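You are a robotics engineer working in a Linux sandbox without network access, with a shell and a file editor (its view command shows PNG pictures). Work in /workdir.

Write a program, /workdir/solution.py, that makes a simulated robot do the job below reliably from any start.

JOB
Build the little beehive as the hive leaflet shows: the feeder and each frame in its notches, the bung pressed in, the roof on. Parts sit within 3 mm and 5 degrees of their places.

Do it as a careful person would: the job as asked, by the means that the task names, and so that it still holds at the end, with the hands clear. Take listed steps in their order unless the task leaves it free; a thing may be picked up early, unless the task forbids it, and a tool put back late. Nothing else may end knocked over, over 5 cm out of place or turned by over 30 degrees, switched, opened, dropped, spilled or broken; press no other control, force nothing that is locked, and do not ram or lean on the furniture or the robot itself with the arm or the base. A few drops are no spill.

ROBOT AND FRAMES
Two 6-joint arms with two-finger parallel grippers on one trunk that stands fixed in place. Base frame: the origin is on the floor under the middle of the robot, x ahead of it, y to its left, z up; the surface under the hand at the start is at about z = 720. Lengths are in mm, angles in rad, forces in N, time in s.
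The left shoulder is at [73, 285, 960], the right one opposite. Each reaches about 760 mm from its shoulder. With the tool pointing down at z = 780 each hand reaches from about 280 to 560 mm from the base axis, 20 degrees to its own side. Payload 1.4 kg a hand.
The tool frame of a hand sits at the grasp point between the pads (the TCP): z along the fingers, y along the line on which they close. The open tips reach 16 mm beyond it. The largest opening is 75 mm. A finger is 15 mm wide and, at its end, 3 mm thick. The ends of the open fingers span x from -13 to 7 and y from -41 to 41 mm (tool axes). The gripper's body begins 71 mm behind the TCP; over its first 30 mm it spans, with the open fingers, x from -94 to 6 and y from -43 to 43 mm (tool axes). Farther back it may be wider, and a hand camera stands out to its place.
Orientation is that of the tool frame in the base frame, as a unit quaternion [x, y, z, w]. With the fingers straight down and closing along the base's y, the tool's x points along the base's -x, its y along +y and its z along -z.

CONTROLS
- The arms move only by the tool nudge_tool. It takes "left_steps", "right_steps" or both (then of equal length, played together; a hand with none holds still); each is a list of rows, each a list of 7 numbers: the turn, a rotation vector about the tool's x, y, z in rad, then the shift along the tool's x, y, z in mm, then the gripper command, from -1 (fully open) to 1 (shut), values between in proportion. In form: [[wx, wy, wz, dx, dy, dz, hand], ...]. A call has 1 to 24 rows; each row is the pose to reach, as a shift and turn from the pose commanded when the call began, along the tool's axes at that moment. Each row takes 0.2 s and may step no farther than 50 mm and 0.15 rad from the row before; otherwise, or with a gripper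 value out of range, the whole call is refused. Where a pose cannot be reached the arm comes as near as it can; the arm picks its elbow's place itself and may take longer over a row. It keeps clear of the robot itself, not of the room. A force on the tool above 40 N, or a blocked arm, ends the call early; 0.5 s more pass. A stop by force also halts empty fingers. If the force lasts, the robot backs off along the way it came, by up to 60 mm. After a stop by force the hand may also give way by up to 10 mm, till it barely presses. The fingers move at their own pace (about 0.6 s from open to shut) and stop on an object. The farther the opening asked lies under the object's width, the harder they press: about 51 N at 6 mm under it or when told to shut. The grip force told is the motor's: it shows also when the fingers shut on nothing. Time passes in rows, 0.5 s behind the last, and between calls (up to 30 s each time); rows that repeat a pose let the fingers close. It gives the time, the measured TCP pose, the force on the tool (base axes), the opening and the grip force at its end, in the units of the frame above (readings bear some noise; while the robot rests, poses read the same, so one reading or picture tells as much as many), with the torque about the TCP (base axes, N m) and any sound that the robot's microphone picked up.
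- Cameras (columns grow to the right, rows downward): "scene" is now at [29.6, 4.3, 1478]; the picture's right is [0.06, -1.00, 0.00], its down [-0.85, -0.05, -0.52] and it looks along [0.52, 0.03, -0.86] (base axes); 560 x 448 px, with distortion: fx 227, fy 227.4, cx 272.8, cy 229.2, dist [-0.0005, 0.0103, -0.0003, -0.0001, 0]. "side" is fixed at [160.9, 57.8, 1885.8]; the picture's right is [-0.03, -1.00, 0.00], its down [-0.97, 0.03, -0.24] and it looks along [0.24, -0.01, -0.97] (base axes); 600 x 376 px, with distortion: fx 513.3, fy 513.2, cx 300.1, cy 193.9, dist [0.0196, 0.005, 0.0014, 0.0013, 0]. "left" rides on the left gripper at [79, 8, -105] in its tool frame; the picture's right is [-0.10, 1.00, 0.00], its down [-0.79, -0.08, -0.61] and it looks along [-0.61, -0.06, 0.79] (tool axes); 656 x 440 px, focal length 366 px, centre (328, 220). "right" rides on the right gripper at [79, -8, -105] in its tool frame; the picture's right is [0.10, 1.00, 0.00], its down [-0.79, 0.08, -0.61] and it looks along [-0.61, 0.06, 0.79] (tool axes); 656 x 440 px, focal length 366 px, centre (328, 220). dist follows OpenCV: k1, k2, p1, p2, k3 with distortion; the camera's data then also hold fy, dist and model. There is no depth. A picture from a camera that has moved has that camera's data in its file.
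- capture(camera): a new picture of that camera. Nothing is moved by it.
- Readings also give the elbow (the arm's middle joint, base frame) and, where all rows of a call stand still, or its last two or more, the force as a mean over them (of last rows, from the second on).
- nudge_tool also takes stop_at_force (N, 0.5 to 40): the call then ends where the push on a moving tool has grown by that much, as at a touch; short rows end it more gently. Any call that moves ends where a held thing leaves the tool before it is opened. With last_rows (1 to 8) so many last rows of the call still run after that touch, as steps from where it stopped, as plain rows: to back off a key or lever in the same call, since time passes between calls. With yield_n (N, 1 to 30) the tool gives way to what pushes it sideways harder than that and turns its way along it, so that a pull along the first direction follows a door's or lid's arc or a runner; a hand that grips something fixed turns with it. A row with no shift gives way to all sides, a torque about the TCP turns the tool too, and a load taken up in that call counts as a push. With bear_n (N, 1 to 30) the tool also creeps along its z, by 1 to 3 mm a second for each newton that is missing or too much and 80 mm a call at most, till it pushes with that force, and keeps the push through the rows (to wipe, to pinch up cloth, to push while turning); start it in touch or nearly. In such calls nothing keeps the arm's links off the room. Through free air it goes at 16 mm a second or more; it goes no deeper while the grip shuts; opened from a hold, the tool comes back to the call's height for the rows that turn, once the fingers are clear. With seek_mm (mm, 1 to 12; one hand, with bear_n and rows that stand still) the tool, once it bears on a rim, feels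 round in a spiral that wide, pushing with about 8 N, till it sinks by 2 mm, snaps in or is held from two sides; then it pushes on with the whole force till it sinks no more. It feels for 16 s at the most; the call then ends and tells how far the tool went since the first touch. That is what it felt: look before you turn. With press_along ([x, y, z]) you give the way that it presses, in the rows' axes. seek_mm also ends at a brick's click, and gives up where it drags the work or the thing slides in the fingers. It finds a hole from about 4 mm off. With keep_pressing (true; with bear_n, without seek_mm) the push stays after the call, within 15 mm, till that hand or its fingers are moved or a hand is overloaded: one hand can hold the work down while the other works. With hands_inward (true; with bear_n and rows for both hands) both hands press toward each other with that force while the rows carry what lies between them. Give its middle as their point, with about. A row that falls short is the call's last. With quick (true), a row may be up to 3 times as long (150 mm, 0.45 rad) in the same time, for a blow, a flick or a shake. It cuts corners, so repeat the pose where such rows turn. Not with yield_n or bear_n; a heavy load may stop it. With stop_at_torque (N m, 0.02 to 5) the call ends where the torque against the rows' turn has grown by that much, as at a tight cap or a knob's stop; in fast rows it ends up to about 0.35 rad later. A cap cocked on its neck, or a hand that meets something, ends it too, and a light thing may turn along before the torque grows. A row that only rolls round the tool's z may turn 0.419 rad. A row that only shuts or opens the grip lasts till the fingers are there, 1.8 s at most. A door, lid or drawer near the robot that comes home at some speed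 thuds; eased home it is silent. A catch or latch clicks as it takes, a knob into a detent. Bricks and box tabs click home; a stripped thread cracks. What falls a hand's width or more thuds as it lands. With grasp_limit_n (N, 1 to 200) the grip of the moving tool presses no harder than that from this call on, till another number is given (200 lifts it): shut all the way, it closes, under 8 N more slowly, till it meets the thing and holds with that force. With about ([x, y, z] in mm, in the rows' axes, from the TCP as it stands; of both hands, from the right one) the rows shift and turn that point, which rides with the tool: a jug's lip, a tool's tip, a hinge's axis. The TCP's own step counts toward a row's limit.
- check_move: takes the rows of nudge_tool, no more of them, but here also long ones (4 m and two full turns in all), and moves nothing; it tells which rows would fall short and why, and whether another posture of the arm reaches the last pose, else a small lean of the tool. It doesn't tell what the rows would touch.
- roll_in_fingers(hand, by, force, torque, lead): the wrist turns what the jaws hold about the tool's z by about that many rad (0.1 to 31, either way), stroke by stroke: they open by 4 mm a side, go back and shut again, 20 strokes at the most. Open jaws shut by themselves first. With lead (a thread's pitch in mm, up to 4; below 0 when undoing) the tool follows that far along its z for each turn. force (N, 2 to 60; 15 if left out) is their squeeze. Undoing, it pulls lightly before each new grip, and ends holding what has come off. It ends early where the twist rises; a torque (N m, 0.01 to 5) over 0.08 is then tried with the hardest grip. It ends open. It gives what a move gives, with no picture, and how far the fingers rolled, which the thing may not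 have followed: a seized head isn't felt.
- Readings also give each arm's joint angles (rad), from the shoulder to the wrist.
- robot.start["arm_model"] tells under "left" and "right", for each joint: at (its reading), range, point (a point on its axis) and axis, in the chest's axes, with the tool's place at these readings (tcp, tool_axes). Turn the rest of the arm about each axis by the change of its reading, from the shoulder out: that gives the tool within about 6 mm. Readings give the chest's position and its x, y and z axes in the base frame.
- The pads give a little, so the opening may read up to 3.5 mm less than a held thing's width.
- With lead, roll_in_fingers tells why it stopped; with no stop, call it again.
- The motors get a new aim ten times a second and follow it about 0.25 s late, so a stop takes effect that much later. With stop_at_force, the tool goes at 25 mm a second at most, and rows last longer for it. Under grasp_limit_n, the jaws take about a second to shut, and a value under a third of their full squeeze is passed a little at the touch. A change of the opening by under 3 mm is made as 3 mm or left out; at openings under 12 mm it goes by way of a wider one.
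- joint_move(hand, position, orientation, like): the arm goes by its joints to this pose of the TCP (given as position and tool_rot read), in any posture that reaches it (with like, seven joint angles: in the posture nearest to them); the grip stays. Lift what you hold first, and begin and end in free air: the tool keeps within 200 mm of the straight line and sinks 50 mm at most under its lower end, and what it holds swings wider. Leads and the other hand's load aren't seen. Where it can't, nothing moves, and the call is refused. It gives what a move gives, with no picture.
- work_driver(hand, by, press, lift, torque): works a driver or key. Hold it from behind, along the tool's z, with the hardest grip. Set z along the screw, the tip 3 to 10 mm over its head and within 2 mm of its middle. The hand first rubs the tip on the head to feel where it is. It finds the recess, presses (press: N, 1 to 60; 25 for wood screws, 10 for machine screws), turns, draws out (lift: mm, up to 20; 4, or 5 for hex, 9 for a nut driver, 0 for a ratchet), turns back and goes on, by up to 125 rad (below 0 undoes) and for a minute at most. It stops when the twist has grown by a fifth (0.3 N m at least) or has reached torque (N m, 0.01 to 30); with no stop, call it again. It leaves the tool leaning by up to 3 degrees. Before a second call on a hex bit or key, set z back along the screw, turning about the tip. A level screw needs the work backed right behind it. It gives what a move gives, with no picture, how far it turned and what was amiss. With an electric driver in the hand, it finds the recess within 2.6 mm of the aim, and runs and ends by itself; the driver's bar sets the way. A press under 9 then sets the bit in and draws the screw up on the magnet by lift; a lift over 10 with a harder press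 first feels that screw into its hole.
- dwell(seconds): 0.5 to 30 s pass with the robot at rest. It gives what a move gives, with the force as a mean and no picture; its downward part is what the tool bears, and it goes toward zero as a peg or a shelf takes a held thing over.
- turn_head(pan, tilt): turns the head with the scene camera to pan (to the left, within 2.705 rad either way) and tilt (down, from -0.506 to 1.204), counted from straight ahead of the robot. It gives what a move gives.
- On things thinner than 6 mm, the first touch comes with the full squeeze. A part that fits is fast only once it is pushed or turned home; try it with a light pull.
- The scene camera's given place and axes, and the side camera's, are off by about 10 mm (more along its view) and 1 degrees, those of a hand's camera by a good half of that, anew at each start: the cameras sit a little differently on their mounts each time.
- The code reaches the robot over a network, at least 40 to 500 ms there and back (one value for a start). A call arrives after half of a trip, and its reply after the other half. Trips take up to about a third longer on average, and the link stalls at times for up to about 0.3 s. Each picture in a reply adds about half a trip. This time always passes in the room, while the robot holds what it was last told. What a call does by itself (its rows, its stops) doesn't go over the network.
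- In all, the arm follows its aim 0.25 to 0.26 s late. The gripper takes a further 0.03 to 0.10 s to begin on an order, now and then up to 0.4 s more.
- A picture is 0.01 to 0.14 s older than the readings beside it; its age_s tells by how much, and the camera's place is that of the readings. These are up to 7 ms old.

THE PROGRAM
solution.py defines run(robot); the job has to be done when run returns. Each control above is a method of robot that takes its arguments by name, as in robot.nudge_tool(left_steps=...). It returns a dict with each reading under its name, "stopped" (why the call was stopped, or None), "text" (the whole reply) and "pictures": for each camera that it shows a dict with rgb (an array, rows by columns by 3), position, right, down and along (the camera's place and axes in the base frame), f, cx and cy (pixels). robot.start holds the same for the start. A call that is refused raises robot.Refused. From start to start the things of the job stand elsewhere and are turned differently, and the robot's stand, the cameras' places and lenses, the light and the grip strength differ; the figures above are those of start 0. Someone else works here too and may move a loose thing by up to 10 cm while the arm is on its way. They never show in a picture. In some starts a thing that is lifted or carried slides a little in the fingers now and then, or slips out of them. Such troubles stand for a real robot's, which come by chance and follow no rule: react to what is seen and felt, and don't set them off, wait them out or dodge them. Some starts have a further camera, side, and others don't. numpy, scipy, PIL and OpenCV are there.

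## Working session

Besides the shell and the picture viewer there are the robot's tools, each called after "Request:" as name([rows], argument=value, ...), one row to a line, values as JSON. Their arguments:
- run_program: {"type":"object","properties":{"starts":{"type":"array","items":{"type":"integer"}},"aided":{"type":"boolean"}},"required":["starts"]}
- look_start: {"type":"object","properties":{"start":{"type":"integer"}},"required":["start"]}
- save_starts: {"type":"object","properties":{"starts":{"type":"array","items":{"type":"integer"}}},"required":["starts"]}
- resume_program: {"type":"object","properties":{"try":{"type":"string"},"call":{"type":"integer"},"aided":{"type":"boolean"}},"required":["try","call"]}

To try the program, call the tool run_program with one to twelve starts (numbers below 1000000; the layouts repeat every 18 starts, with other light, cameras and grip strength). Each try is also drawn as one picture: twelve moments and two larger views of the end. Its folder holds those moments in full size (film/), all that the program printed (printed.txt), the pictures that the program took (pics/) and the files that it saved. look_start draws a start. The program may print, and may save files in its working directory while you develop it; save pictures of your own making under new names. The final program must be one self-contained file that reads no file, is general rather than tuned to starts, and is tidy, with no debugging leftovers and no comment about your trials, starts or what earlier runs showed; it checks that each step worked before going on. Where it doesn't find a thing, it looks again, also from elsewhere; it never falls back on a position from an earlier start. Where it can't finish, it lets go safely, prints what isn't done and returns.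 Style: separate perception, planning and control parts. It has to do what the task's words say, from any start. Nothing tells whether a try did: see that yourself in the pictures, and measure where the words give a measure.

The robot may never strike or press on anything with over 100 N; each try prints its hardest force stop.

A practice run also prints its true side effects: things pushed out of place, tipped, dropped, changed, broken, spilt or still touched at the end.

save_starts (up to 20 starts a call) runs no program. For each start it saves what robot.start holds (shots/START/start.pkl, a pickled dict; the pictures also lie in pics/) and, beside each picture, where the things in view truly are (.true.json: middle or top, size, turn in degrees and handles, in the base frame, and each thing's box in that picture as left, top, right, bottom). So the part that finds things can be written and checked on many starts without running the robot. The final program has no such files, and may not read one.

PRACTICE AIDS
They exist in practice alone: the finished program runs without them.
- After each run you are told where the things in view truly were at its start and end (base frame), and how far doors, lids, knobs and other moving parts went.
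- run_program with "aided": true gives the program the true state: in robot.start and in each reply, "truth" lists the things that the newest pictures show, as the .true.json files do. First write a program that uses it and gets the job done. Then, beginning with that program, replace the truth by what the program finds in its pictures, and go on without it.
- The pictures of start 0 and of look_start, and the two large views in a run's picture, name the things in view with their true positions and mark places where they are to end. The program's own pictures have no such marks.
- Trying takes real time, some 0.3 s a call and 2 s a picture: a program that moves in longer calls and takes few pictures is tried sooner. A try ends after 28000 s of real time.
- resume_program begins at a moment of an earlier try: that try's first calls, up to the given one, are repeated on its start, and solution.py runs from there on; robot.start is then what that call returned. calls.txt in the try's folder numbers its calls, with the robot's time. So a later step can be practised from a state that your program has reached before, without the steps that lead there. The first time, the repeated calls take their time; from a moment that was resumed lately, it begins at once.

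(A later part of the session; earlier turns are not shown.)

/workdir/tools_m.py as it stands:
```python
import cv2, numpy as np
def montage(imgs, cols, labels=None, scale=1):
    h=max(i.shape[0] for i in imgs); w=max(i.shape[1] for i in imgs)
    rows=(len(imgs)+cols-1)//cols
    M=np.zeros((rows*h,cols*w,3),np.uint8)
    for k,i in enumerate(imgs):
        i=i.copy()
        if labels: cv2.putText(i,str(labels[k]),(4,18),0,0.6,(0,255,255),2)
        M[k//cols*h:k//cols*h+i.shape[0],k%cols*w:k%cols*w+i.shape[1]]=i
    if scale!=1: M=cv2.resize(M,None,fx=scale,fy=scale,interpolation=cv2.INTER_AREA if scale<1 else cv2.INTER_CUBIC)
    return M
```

View /workdir/v/a.png

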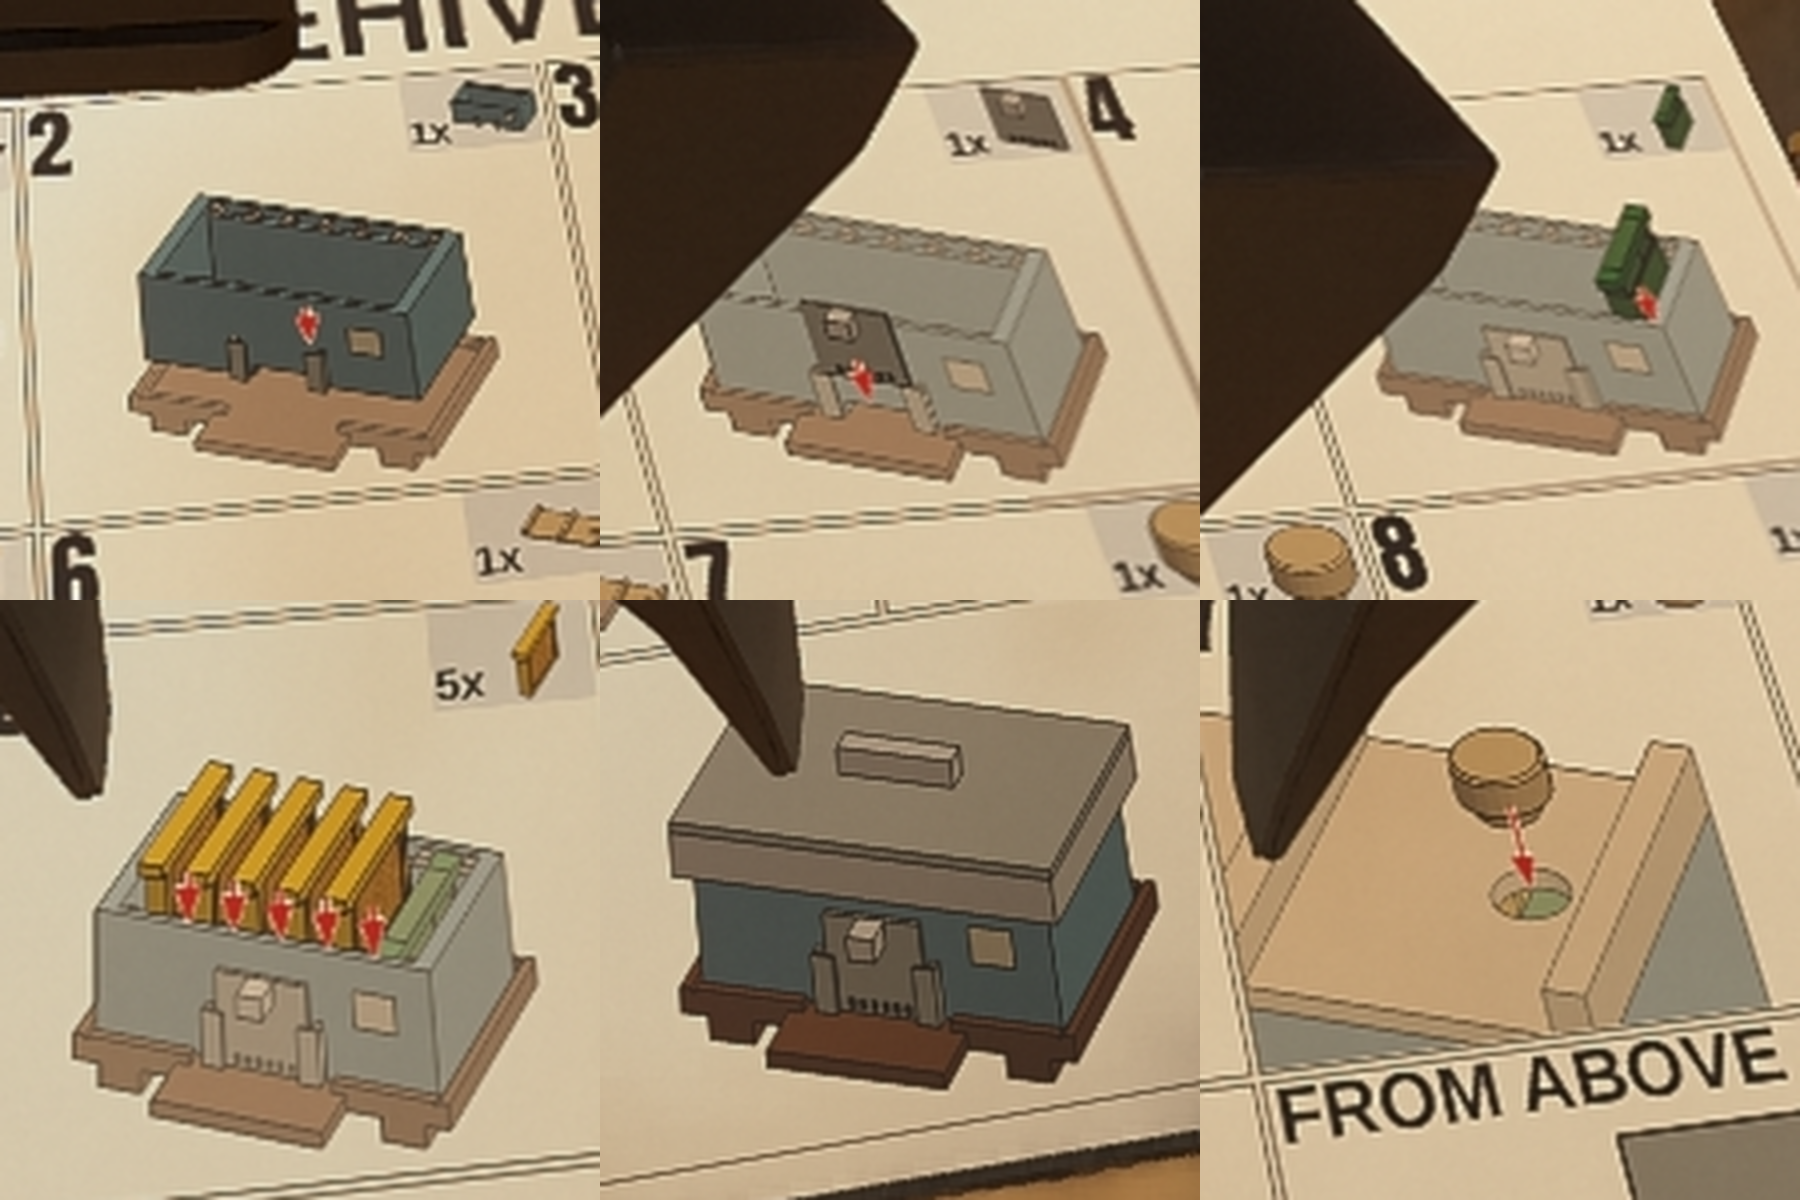

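```bash
cd /workdir; cat > kin0.py <<'E'
import numpy as np, pickle
from scipy.spatial.transform import Rotation as Rot
def rod(w):
    a=np.linalg.norm(w)
    if a<1e-12: return np.eye(3)
    k=w/a; K=np.array([[0,-k[2],k[1]],[k[2],0,-k[0]],[-k[1],k[0],0]])
    return np.eye(3)+np.sin(a)*K+(1-np.cos(a))*K@K
IDX=[0,1,3,4,5,6]
class Arm:
    def __init__(s,start,h):
        m=start['arm_model'][h]; c=np.array(start['chest position'])
        s.at=np.array(m['at'])[IDX]; s.rng=np.array(m['range'])[IDX]
        s.pt=np.array(m['point'])[IDX]+c; s.ax=np.array(m['axis'])[IDX]; s.ax/=np.linalg.norm(s.ax,axis=1)[:,None]
        s.tcp=np.array(m['tcp'])+c; s.R=Rot.from_matrix(np.array(m['tool_axes']).T).as_matrix()
    def fk(s,q,full=False):
        R=np.eye(3); t=np.zeros(3); P=[];A=[]
        for i in range(6):
            P.append(R@s.pt[i]+t); A.append(R@s.ax[i])
            r=rod(s.ax[i]*(q[i]-s.at[i])); t=t+R@(s.pt[i]-r@s.pt[i]); R=R@r
        if full: return R@s.tcp+t,R@s.R,np.array(P),np.array(A)
        return R@s.tcp+t,R@s.R
E
python3 -c "
from kin0 import *
np.set_printoptions(precision=2,suppress=True,linewidth=150)
for i in (0,1,8):
  d=pickle.load(open(f'shots/{i}/start.pkl','rb'))
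  for h in ('left','right'):
    a=Arm(d,h)
    p,R,P,A=a.fk(np.array([0,0,np.pi/2,np.pi/2,np.pi/2,0]),True)
    print(h,p,R.ravel());print(np.c_[P,A])
"

```

```text
left [ 281.    300.23 1043.66] [-1.  0. -0.  0.  1. -0.  0. -0. -1.]
[[  60.    300.2   919.1     0.      0.     -1.  ]
 [  79.97  300.14  960.      0.      1.      0.  ]
 [  80.    300.23 1224.04    0.      1.     -0.  ]
 [ 325.02  300.16 1283.93    0.      1.     -0.  ]
 [ 364.57  300.2  1209.92    1.      0.     -0.  ]
 [ 325.02  300.16 1174.63    0.      0.      1.  ]]
right [ 280.96 -299.78 1043.71] [-1.  0. -0.  0.  1. -0.  0. -0. -1.]
[[  60.   -299.8   919.1     0.      0.      1.  ]
 [  80.02 -299.75  960.      0.      1.      0.  ]
 [  80.03 -299.74 1224.04    0.      1.      0.  ]
 [ 325.01 -299.83 1284.      0.      1.      0.  ]
 [ 364.5  -299.82 1209.95   -1.      0.      0.  ]
 [ 325.   -299.86 1174.7    -0.     -0.     -1.  ]]
left [ 281.07  299.98 1043.71] [-1. -0.  0. -0.  1.  0. -0.  0. -1.]
[[  60.1   300.    919.1     0.      0.     -1.  ]
 [  80.05  299.95  960.     -0.      1.      0.  ]
 [  80.09  299.94 1224.01   -0.      1.     -0.  ]
 [ 325.07  299.93 1284.05   -0.      1.     -0.  ]
 [ 364.63  299.98 1209.98    1.      0.      0.  ]
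 [ 325.05  300.02 1174.75   -0.      0.      1.  ]]
right [ 281.15 -300.01 1043.71] [-1.  0.  0.  0.  1. -0. -0. -0. -1.]
[[  60.1  -300.    919.1     0.      0.      1.  ]
 [  80.09 -300.03  960.      0.      1.      0.  ]
 [  80.08 -299.95 1224.04    0.      1.      0.  ]
 [ 325.12 -299.99 1284.      0.      1.      0.  ]
 [ 364.54 -300.03 1210.03   -1.      0.     -0.  ]
 [ 325.13 -300.   1174.7     0.     -0.     -1.  ]]
left [ 280.94  300.02 1043.73] [-1. -0. -0. -0.  1. -0.  0. -0. -1.]
[[  60.    300.    919.2     0.      0.     -1.  ]
 [  80.01  300.03  960.1    -0.      1.      0.  ]
 [  80.02  299.99 1224.11   -0.      1.      0.  ]
 [ 325.01  299.96 1284.1    -0.      1.      0.  ]
 [ 364.5   300.09 1210.13    1.      0.     -0.  ]
 [ 324.96  300.04 1174.8     0.      0.      1.  ]]
right [ 281.03 -299.98 1043.77] [-1.  0.  0.  0.  1.  0. -0.  0. -1.]
[[  60.   -300.    919.2     0.      0.      1.  ]
 [  80.01 -300.    960.1     0.      1.      0.  ]
 [  79.95 -300.01 1224.14    0.      1.      0.  ]
 [ 324.94 -299.98 1284.12    0.      1.     -0.  ]
 [ 364.52 -300.05 1210.12   -1.      0.     -0.  ]
 [ 325.03 -300.03 1174.82    0.      0.     -1.  ]]
```

Request:
save_starts(starts=[18,19,20,21,22,23,24,25,26,27,28,29,30,31,32,33,34,35])

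```text
shots/18: start.pkl, pics/000_scene.true.json, pics/000_right.true.json, pics/000_left.true.json, pics/000_side.true.json
shots/19: start.pkl, pics/000_scene.true.json, pics/000_right.true.json, pics/000_left.true.json, pics/000_side.true.json
shots/20: start.pkl, pics/000_scene.true.json, pics/000_right.true.json, pics/000_left.true.json, pics/000_side.true.json
shots/21: start.pkl, pics/000_scene.true.json, pics/000_right.true.json, pics/000_left.true.json, pics/000_side.true.json
shots/22: start.pkl, pics/000_scene.true.json, pics/000_right.true.json, pics/000_left.true.json, pics/000_side.true.json
shots/23: start.pkl, pics/000_scene.true.json, pics/000_right.true.json, pics/000_left.true.json, pics/000_side.true.json
shots/24: start.pkl, pics/000_scene.true.json, pics/000_right.true.json, pics/000_left.true.json, pics/000_side.true.json
shots/25: start.pkl, pics/000_scene.true.json, pics/000_right.true.json, pics/000_left.true.json, pics/000_side.true.json
shots/26: start.pkl, pics/000_scene.true.json, pics/000_right.true.json, pics/000_left.true.json, pics/000_side.true.json
shots/27: start.pkl, pics/000_scene.true.json, pics/000_right.true.json, pics/000_left.true.json, pics/000_side.true.json
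shots/28: start.pkl, pics/000_scene.true.json, pics/000_right.true.json, pics/000_left.true.json, pics/000_side.true.json
shots/29: start.pkl, pics/000_scene.true.json, pics/000_right.true.json, pics/000_left.true.json, pics/000_side.true.json
shots/30: start.pkl, pics/000_scene.true.json, pics/000_right.true.json, pics/000_left.true.json, pics/000_side.true.json
shots/31: start.pkl, pics/000_scene.true.json, pics/000_right.true.json, pics/000_left.true.json, pics/000_side.true.json
shots/32: start.pkl, pics/000_scene.true.json, pics/000_right.true.json, pics/000_left.true.json, pics/000_side.true.json
shots/33: start.pkl, pics/000_scene.true.json, pics/000_right.true.json, pics/000_left.true.json, pics/000_side.true.json
shots/34: start.pkl, pics/000_scene.true.json, pics/000_right.true.json, pics/000_left.true.json, pics/000_side.true.json
shots/35: start.pkl, pics/000_scene.true.json, pics/000_right.true.json, pics/000_left.true.json, pics/000_side.true.json
```

```bash
cd /workdir; cat > truth.py <<'E'
import json,glob
def truth(i):
    T={}
    for f in glob.glob(f'/workdir/shots/{i}/pics/*.true.json'):
        for t in json.load(open(f))['things']:
            if 'jar' not in t['name']: T[(t['name'],tuple(t['centre']))]=t
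    return [T[k] for k in sorted(T)]
E
python3 -c "
from truth import *
import pickle
for i in range(18):
    a={(t['name'],tuple(t['centre']),t['yaw'],t['tilt']) for t in truth(i)}; b={(t['name'],tuple(t['centre']),t['yaw'],t['tilt']) for t in truth(i+18)}
    d=pickle.load(open(f'shots/{i+18}/start.pkl','rb'))
    print(i,a-b,b-a, 'side' in d['pictures'], d['left_position'],d['right_position'])
"

```

```text
0 set() set() True [273.4, 26.8, 952.8] [359.7, -296.3, 951.7]
1 set() set() True [274.0, 4.0, 953.1] [193.2, -523.8, 952.9]
2 {('hive box board', (520.0, 370.0, 725.0), -85.0, 0)} set() True [271.3, 37.8, 952.7] [313.9, -239.3, 952.0]
3 set() set() True [268.6, 49.1, 953.0] [324.4, -224.3, 951.8]
4 set() {('hive box board', (527.0, 370.0, 725.0), -94.0, 0)} True [321.5, 86.4, 951.8] [334.4, -286.0, 951.7]
5 {('hive box board', (489.0, 347.0, 725.0), -91.0, 0)} set() True [272.5, 23.9, 984.4] [308.7, -246.2, 1019.8]
6 {('hive box board', (544.0, 391.0, 725.0), -95.0, 0)} set() True [270.1, 34.8, 952.7] [301.9, -256.9, 1015.3]
7 set() set() True [272.9, 18.4, 953.0] [282.8, -317.6, 999.6]
8 set() {('hive floor', (545.0, 50.0, 739.0), -90.0, 0), ('frame board', (541.0, -276.0, 767.0), -88.0, 0)} True [270.0, 36.0, 952.8] [310.6, -244.3, 1022.9]
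9 {('hive box board', (456.0, 386.0, 725.0), -90.0, 0), ('hive leaflet', (740.0, 50.0, 853.0), -90.0, 0)} set() True [272.3, 30.8, 953.1] [295.6, -262.9, 1010.0]
10 set() set() True [272.6, 22.2, 953.1] [312.1, -295.6, 1021.7]
11 set() set() True [272.0, -18.3, 979.2] [265.1, -352.2, 976.5]
12 {('hive box board', (380.0, 370.0, 725.0), -90.0, 0)} set() True [273.4, 12.2, 953.2] [314.1, -302.2, 952.0]
13 set() set() True [268.1, 48.3, 953.1] [321.7, -235.6, 1025.8]
14 set() set() True [273.8, -6.1, 953.4] [293.6, -262.8, 952.2]
15 set() set() True [272.1, -13.8, 953.4] [262.0, -295.4, 1003.5]
16 set() {('hive box board', (440.0, 376.0, 725.0), -94.0, 0)} True [268.5, 51.8, 952.3] [313.8, -236.6, 951.7]
17 set() set() True [268.0, 59.5, 951.7] [214.7, -507.1, 1011.6]
```

```bash
cd /workdir; cat > lib1.py <<'E'
import numpy as np, cv2, pickle, time
from scipy.spatial.transform import Rotation as Rot
DOWN=np.array([[-1.,0,0],[0,1,0],[0,0,-1]])
def Rz(a): return Rot.from_euler('z',a,degrees=True).as_matrix()
def Ry(a): return Rot.from_euler('y',a,degrees=True).as_matrix()
def Rx(a): return Rot.from_euler('x',a,degrees=True).as_matrix()
LO=np.array([-2.583,-1.536,0.035,-1.536,0.035,-2.059]); HI=np.array([3.019,2.059,3.054,1.536,3.107,2.059])
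def ik(h,p,R):
    """p (...,3), R (...,3,3) -> q (...,6), margin (rad, <0 unreachable)"""
    s=-1. if h=='left' else 1.
    W=p-R@np.array([44.,0,166.3])-np.array([60.,-300*s,960])
    a1=np.arctan2(W[...,1],W[...,0]); r=np.hypot(W[...,0],W[...,1])-20
    c,n=np.cos(a1),np.sin(a1)
    M=R@DOWN
    M=np.stack([c[...,None]*M[...,0,:]+n[...,None]*M[...,1,:],-n[...,None]*M[...,0,:]+c[...,None]*M[...,1,:],M[...,2,:]],-2)
    b=np.arcsin(np.clip(-M[...,1,2],-1,1)); phi=np.arctan2(M[...,0,2],M[...,2,2]); g=np.arctan2(M[...,1,0],M[...,1,1])
    x=r+74*np.sin(phi); z=W[...,2]+74*np.cos(phi)
    L1=264.;L2=np.hypot(245,60); d=np.hypot(x,z)
    ce=(d*d-L1*L1-L2*L2)/(2*L1*L2); e=np.arccos(np.clip(ce,-1,1))
    a2=np.arctan2(x,z)-np.arctan2(L2*np.sin(e),L1+L2*np.cos(e))
    a3=e+np.arctan2(60,245)
    a4=phi-a2-a3+np.pi
    q=np.stack([s*a1,a2,a3,a4,np.pi/2-s*b,-s*g],-1)
    m=np.minimum(np.minimum(q-LO,HI-q).min(-1),(L1+L2-d)/100)
    return q,m
CAM={h:(np.array([79,8*s,-105.]),np.array([[-0.1*s,1,0],[-0.79,-0.08*s,-0.61],[-0.61,-0.06*s,0.79]]).T) for h,s in (('left',1),('right',-1))}
class Bot:
    def __init__(s,robot):
        s.r=robot; s.last=robot.start
        s.cmd={h:s.meas(h) for h in ('left','right')}
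        s.grip={'left':-1.,'right':-1.}
        s.n=0; s.log=[]
    def meas(s,h):
        return np.array(s.last[h+'_position'],float),Rot.from_quat(s.last[h+'_tool_rot']).as_matrix()
    def go(s,h,p,R=None,grip=None,step=40,astep=0.13,hold=0,quiet=False,**kw):
        p=np.array(p,float)
        if grip is not None: s.grip[h]=grip
        if R is None: R=s.cmd[h][1]
        if ik(h,p,R)[1]<0.0: print('UNREACHABLE',h,p,ik(h,p,R)); return None
        while True:
            p0,R0=s.cmd[h]
            d=R0.T@(p-p0); w=Rot.from_matrix(R0.T@R).as_rotvec()
            n=max(1,int(np.ceil(max(np.linalg.norm(d)/step,np.linalg.norm(w)/astep))))
            m=min(n,24)
            rows=[[*map(float,w*k/n),*map(float,d*k/n),s.grip[h]] for k in range(1,m+1)]
            if m==n: rows=(rows+rows[-1:]*hold)[:24]
            s.last=s.r.nudge_tool(**{h+'_steps':rows},**kw)
            s.cmd[h]=(p0+R0@d*m/n,R0@Rot.from_rotvec(w*m/n).as_matrix())
            if s.last['stopped']:
                print('STOP',s.last['stopped']); s.cmd[h]=s.meas(h); break
            if m==n: break
        pm,Rm=s.meas(h)
        if not quiet: print(h,'cmd',s.cmd[h][0].round(1),'err',(pm-s.cmd[h][0]).round(1),np.degrees(Rot.from_matrix(Rm@s.cmd[h][1].T).as_rotvec()).round(1),'F',s.last[h+'_force'],'w',s.last[h+'_width'],s.last[h+'_grasp_force'],s.last['text'].split('\n')[0][:150])
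        if np.linalg.norm(pm-s.cmd[h][0])>25: s.cmd[h]=(pm,Rm)
        return s.last
    def shot(s,cam,name):
        r=s.r.capture(camera=cam)
        r=dict(r); r['state']={k:v for k,v in s.last.items() if k not in('pictures',)}
        pickle.dump(r,open(name+'.pkl','wb'))
        cv2.imwrite(name+'.png',r['pictures'][cam]['rgb'][...,::-1])
        return r
    def view(s,h,target,dist,yaw,pitch,name,zmin=860,row=120,roll=0):
        R=Rz(yaw)@Ry(-pitch)@Rx(roll)@DOWN
        c,A=CAM[h]; ray=A@np.array([0,(row-220)/366,1]); ray/=np.linalg.norm(ray)
        p=np.array(target)-R@(c+ray*dist)
        if p[2]<zmin: p=p+R@ray*(zmin-p[2])/(R@ray)[2]
        if s.go(h,p,R) is not None: return s.shot(h,name)
def thing(T,name): return [t for t in T if t['name']==name]
E
python3 -c "
from lib1 import *
import pickle
for i in (0,1,8):
  d=pickle.load(open(f'shots/{i}/start.pkl','rb'))
  for h in ('left','right'):
    print(ik(h,np.array(d[h+'_position']),Rot.from_quat(d[h+'_tool_rot']).as_matrix()),d[h+'_joint angles'])
print(ik('left',np.array([329.0, 58.9, 1000.2]),Rot.from_quat([0.001, 0.955, 0.002, 0.297]).as_matrix()),[0.852, 0.07, 0.0, 1.716, 0.934, 2.012, 0.754])
# reach of frames with the right arm
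for fx,fy in [(395,50),(445,50),(495,50),(545,50),(545,0),(595,0)]:
  for k in (-85,-17,51,85):
    o=[]
    for z in (845,945):
      for dx in (0,-30):
        ok=[p for p in range(0,90,2) if ik('right',np.array([fx+15+dx,fy+k,z]),Ry(-p)@DOWN)[1]>0.05]
        o.append((min(ok),max(ok)) if ok else None)
    print(fx,fy,k,o)
"

```

```text
(array([0.83920541, 0.43948091, 1.26819464, 1.42128174, 1.5728803 ,
       0.83719225]), np.float64(0.11471826369327287)) [0.84, 0.44, 0.0, 1.267, 1.421, 1.573, 0.836]
(array([0.10775045, 0.01603044, 1.64144327, 1.48986905, 1.5681627 ,
       0.10774288]), np.float64(0.0461309459999657)) [0.108, 0.017, 0.0, 1.641, 1.491, 1.567, 0.108]
(array([0.81845229, 0.39760443, 1.29798964, 1.43760834, 1.57389518,
       0.81643929]), np.float64(0.09839166317048242)) [0.819, 0.4, 0.0, 1.295, 1.44, 1.573, 0.817]
(array([-0.89321455,  0.041948  ,  1.71773629,  1.37195021,  1.58394275,
       -0.89328001]), np.float64(0.16404979233469041)) [-0.894, 0.042, 0.0, 1.717, 1.372, 1.583, -0.894]
(array([0.78313344, 0.32731855, 1.55099681, 1.26046733, 1.5651303 ,
       0.7811414 ]), np.float64(0.2755326709141346)) [0.784, 0.326, 0.0, 1.552, 1.258, 1.564, 0.782]
(array([-0.78933429,  0.07038459,  1.86829238,  1.19862281,  1.58350722,
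       -0.78936158]), np.float64(0.33737718874710776)) [-0.789, 0.07, 0.0, 1.869, 1.197, 1.583, -0.789]
(array([0.85343656, 0.06949897, 1.71669803, 0.93276616, 2.01471771,
       0.75459373]), np.float64(0.6032338381677458)) [0.852, 0.07, 0.0, 1.716, 0.934, 2.012, 0.754]
395 50 -85 [(0, 86), (0, 84), (4, 88), (0, 88)]
395 50 -17 [(2, 88), (0, 88), (14, 88), (8, 88)]
395 50 51 [(18, 88), (10, 88), (30, 88), (24, 88)]
395 50 85 [(28, 88), (22, 88), (40, 88), (36, 88)]
445 50 -85 [(2, 88), (0, 86), (12, 88), (8, 88)]
445 50 -17 [(14, 88), (6, 88), (24, 88), (18, 88)]
445 50 51 [(28, 88), (22, 88), (40, 88), (34, 88)]
445 50 85 [(38, 88), (32, 88), (48, 88), (44, 88)]
495 50 -85 [(14, 88), (6, 88), (24, 88), (16, 88)]
495 50 -17 [(24, 88), (18, 88), (34, 88), (28, 88)]
495 50 51 [(38, 88), (32, 88), (48, 88), (42, 88)]
495 50 85 [(48, 88), (42, 88), (56, 88), (52, 88)]
545 50 -85 [(24, 88), (18, 88), (34, 88), (28, 88)]
545 50 -17 [(36, 88), (28, 88), (44, 88), (38, 88)]
545 50 51 [(50, 88), (42, 88), (58, 88), (52, 88)]
545 50 85 [(58, 88), (52, 88), (66, 88), (60, 88)]
545 0 -85 [(18, 88), (12, 88), (28, 88), (22, 88)]
545 0 -17 [(28, 88), (20, 88), (36, 88), (30, 88)]
545 0 51 [(38, 88), (32, 88), (48, 88), (42, 88)]
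545 0 85 [(46, 88), (40, 88), (54, 88), (48, 88)]
595 0 -85 [(30, 88), (24, 88), (38, 88), (32, 88)]
595 0 -17 [(38, 88), (32, 88), (46, 88), (40, 88)]
595 0 51 [(50, 88), (42, 88), (56, 88), (50, 88)]
595 0 85 [(56, 88), (50, 88), (64, 88), (58, 88)]
```

```bash
cd /workdir; cat lib1.py > solution.py; cat >> solution.py <<'E'
def run(robot):
    b=Bot(robot); T=robot.start['truth']
    c=lambda n,k=0:np.array(thing(T,n)[k]['centre'],float)
    b.go('left',[300,250,980],Ry(-10)@DOWN)
    box=c('hive box'); fl=c('hive floor'); roof=c('hive roof')
    k=0
    for yaw,pitch,dist in [(0,-25,300),(0,0,300),(0,20,260),(0,35,230),(35,10,280),(-35,10,280),(80,0,280),(-70,0,280)]:
        b.view('left',box,dist,yaw,pitch,'box%d'%k,zmin=870); k+=1
    k=0
    for yaw,pitch,dist in [(0,-10,300),(0,15,300),(35,10,280),(-35,10,280)]:
        b.view('left',roof,dist,yaw,pitch,'roof%d'%k,zmin=880); k+=1
    b.go('left',[350,200,950],Ry(-10)@DOWN)
    k=0
    for yaw,pitch,dist in [(0,-10,300),(0,10,300),(0,30,230),(-35,10,280),(-70,0,280),(30,10,260)]:
        b.view('left',fl,dist,yaw,pitch,'floor%d'%k,zmin=820); k+=1
    b.go('left',[350,200,950],Ry(-10)@DOWN)
    b.go('left',[280,350,980],Ry(-10)@DOWN)
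    fr=c('comb frame',2); cr=c('crown board'); sl=c('entrance slide'); fe=c('syrup feeder'); bu=c('cork bung')
    for nm,t,V,zm in [('rack',fr,[(0,-20,260),(0,10,250),(0,35,220),(50,10,250),(-40,10,250),(90,0,250)],860),
                   ('crown',cr,[(0,-5,260),(30,5,250),(-30,5,250)],870),
                   ('slide',sl,[(0,0,200),(-30,0,200),(30,0,200),(-60,0,200)],840),
                   ('feeder',fe,[(0,-10,220),(-40,10,200),(30,10,200),(-54,15,180)],850),
                   ('bung',bu,[(0,-10,170),(0,20,170)],780)]:
        k=0
        for yaw,pitch,dist in V:
            b.view('right',t,dist,yaw,pitch,nm+'%d'%k,zmin=zm); k+=1
    b.go('right',[280,-350,980],Ry(-10)@DOWN)
    b.shot('scene','scene0')
E
```

```text
(no output)
```

Request:
run_program(starts=[0], aided=true)

```text
start 0: the program ran to its end; ended at 79 s after 56 calls; force stops 0; side effects: none; picture: runs/005_start0/film.png
truly, at the start (base frame, mm): hive box middle [395.0, 395.0, 782.0], turned -93.0 degrees; entrance slide middle [560.0, -445.0, 731.0], turned -170.0 degrees; comb frame middle [431.0, -137.0, 776.0], turned -92.0 degrees; comb frame middle [430.0, -171.0, 776.0], turned -92.0 degrees; comb frame middle [429.0, -205.0, 776.0], turned -92.0 degrees; comb frame middle [428.0, -239.0, 776.0], turned -92.0 degrees; comb frame middle [427.0, -273.0, 776.0], turned -92.0 degrees; syrup feeder middle [429.0, -413.0, 770.0], turned -54.0 degrees; crown board middle [590.0, -242.0, 743.0], turned -92.0 degrees; hive roof middle [581.0, 384.0, 763.0], turned -93.0 degrees; cork bung middle [319.0, -428.0, 731.0], turned 175.0 degrees; hive floor middle [495.0, 50.0, 739.0], turned -90.0 degrees; frame board middle [509.0, -270.0, 767.0], turned -92.0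 degrees; bottled plums jar middle [313.0, -670.0, 1003.0], turned -176.0 degrees; bottled plums jar middle [436.0, -670.0, 1003.0], turned 168.0 degrees
truly, at the end (base frame, mm): hive box middle [395.0, 395.0, 782.0], turned -93.0 degrees; entrance slide middle [560.0, -445.0, 731.0], turned -170.0 degrees; comb frame middle [431.0, -137.0, 776.0], turned -92.0 degrees; comb frame middle [430.0, -171.0, 776.0], turned -92.0 degrees; comb frame middle [429.0, -205.0, 776.0], turned -92.0 degrees; comb frame middle [428.0, -239.0, 776.0], turned -92.0 degrees; comb frame middle [427.0, -273.0, 776.0], turned -92.0 degrees; syrup feeder middle [429.0, -413.0, 770.0], turned -54.0 degrees; crown board middle [590.0, -242.0, 743.0], turned -92.0 degrees; hive roof middle [581.0, 384.0, 763.0], turned -93.0 degrees; cork bung middle [319.0, -428.0, 731.0], turned 175.0 degrees; bottled plums jar middle [313.0, -670.0, 1003.0], turned -176.0 degrees; hive box board middle [491.0, 390.0, 725.0], turned -93.0 degrees; frame board middle [509.0, -270.0, 767.0], turned -92.0 degrees; bottled plums jar middle [436.0, -670.0, 1003.0], turned 168.0 degrees; hive floor middle [495.0, 50.0, 739.0], turned -90.0 degrees
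 [ 359.  -205.5  860. ] err [1.2 1.9 1.1] [ 0.1  0.3 -0.1] F [4.7, 1.6, -0.1] w 74.9 0.0 t: 48.5
right cmd [ 405.6 -234.7  897.3] err [-1.1  0.4  0.4] [-0.  -0.1 -0.1] F [-5.4, 0.1, -2.0] w 74.9 0.1 t: 51.1
right cmd [ 399.3 -181.6  897.3] err [ 1.8 -0.6 -0.3] [ 0.4 -0.2 -0.3] F [2.5, -0.2, 0.4] w 74.9 0.1 t: 54.7
right cmd [ 430.2 -221.2  902. ] err [ 0.9 -0.5 -2.4] [-0.1  0.1 -0.3] F [-4.4, -2.2, -1.1] w 74.9 0.1 t: 59.5
UNREACHABLE right [ 581.88487808 -243.57801971  879.45919985] (array([0.09693903, 1.30498501, 0.24017101, 1.68329545, 1.56236066,
       0.09657244]), np.float64(-0.7385205578050045))
UNREACHABLE right [ 565.90469963 -257.44702615  870.        ] (array([ 0.10728625,  1.27803843,  0.24017101,  1.54353739,  1.53554405,
       -0.41490426]), np.float64(-0.14839469019736498))
UNREACHABLE right [ 564.57483276 -228.85637084  870.        ] (array([0.10615824, 1.27755438, 0.24017101, 1.55327897, 1.62214913,
       0.62794341]), np.float64(-0.1416612290119872))
UNREACHABLE right [ 550.83058205 -445.53213001  840.        ] (array([-0.26567634,  1.34932583,  0.24017101,  1.55209582,  1.57079633,
       -0.26567634]), np.float64(-0.31413528792261103))
UNREACHABLE right [ 551.79298612 -440.87612913  840.        ] (array([-0.2982068 ,  1.34936102,  0.24017101,  1.55206063,  1.57079633,
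        0.22539198]), np.float64(-0.3149913430223535))
UNREACHABLE right [ 552.32511612 -450.04554708  840.        ] (array([-0.23686776,  1.34581821,  0.24017101,  1.55560343,  1.57079633,
       -0.76046653]), np.float64(-0.23016306430341502))
UNREACHABLE right [ 554.95445292 -437.32511612  840.        ] (array([-0.32715876,  1.34591889,  0.24017101,  1.55550275,  1.57079633,
        0.72003879]), np.float64(-0.2325365428028192))
right cmd [ 441.4 -413.1  867.6] err [2.4 0.8 1. ] [-0.1 -0.   0.4] F [-9.2, 2.9, -1.3] w 74.9 0.2 t: 63.1
right cmd [ 420.5 -405.1  850. ] err [ 1.4  2.7 -2.3] [0.2 0.2 0.4] F [5.0, -1.6, 0.5] w 74.9 0.0 t: 65.4
right cmd [ 418.6 -418.3  850. ] err [-1.6 -0.  -2.1] [-0.1  0.2 -0.1] F [-5.8, 0.9, -0.5] w 74.9 0.0 t: 68.4
right cmd [ 417.9 -396.9  850. ] err [ 0.6 -1.3 -2.2] [0.2 0.1 0.1] F [5.1, -1.0, -0.8] w 74.9 0.1 t: 71.8
right cmd [ 342.1 -426.3  780. ] err [ 1.1  0.7 -0.7] [-0.  -0.5 -0.1] F [0.5, -0.4, 1.5] w 74.9 0.0 t: 74.4
right cmd [ 314.6 -426.3  784.8] err [ 1.6 -0.1 -1.9] [-0.2  0.2 -0. ] F [4.2, -1.9, -2.3] w 74.9 0.0 t: 76.4
right cmd [ 280. -350.  980.] err [-0.6  1.2 -2.3] [0.5 0.4 0. ] F [2.3, -0.2, 0.4] w 74.9 0.2 t: 78.6
```

```bash
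cd /workdir; cat > mont.py <<'E'
import sys,glob,os
from tools_m import *
# usage: mont.py out cols scale files...
out,cols,scale=sys.argv[1],int(sys.argv[2]),float(sys.argv[3]); F=sys.argv[4:]
def ld(f):
    i=cv2.imread(f)
    return np.ascontiguousarray(i[::-1,::-1]) if i.shape[1]==656 and not os.environ.get('NOFLIP') else i
cv2.imwrite('v/'+out+'.png',montage([ld(f) for f in F],cols,[os.path.basename(f)[:-4] for f in F],scale))
E
R=runs/005_start0; ls $R/*.png | xargs -n1 basename | tr '\n' ' '; python3 mont.py a 3 1 $R/box*.png $R/roof*.png; python3 mont.py b 3 1 $R/floor*.png $R/rack*.png;  python3 mont.py c 3 1 $R/feeder*.png $R/bung*.png
```

```text
box1.png box2.png box3.png box4.png box5.png box6.png box7.png bung0.png bung1.png feeder0.png feeder1.png feeder2.png feeder3.png film.png floor1.png floor2.png floor3.png floor5.png rack1.png rack2.png rack3.png rack4.png rack5.png roof1.png roof2.png roof3.png scene0.png 
```

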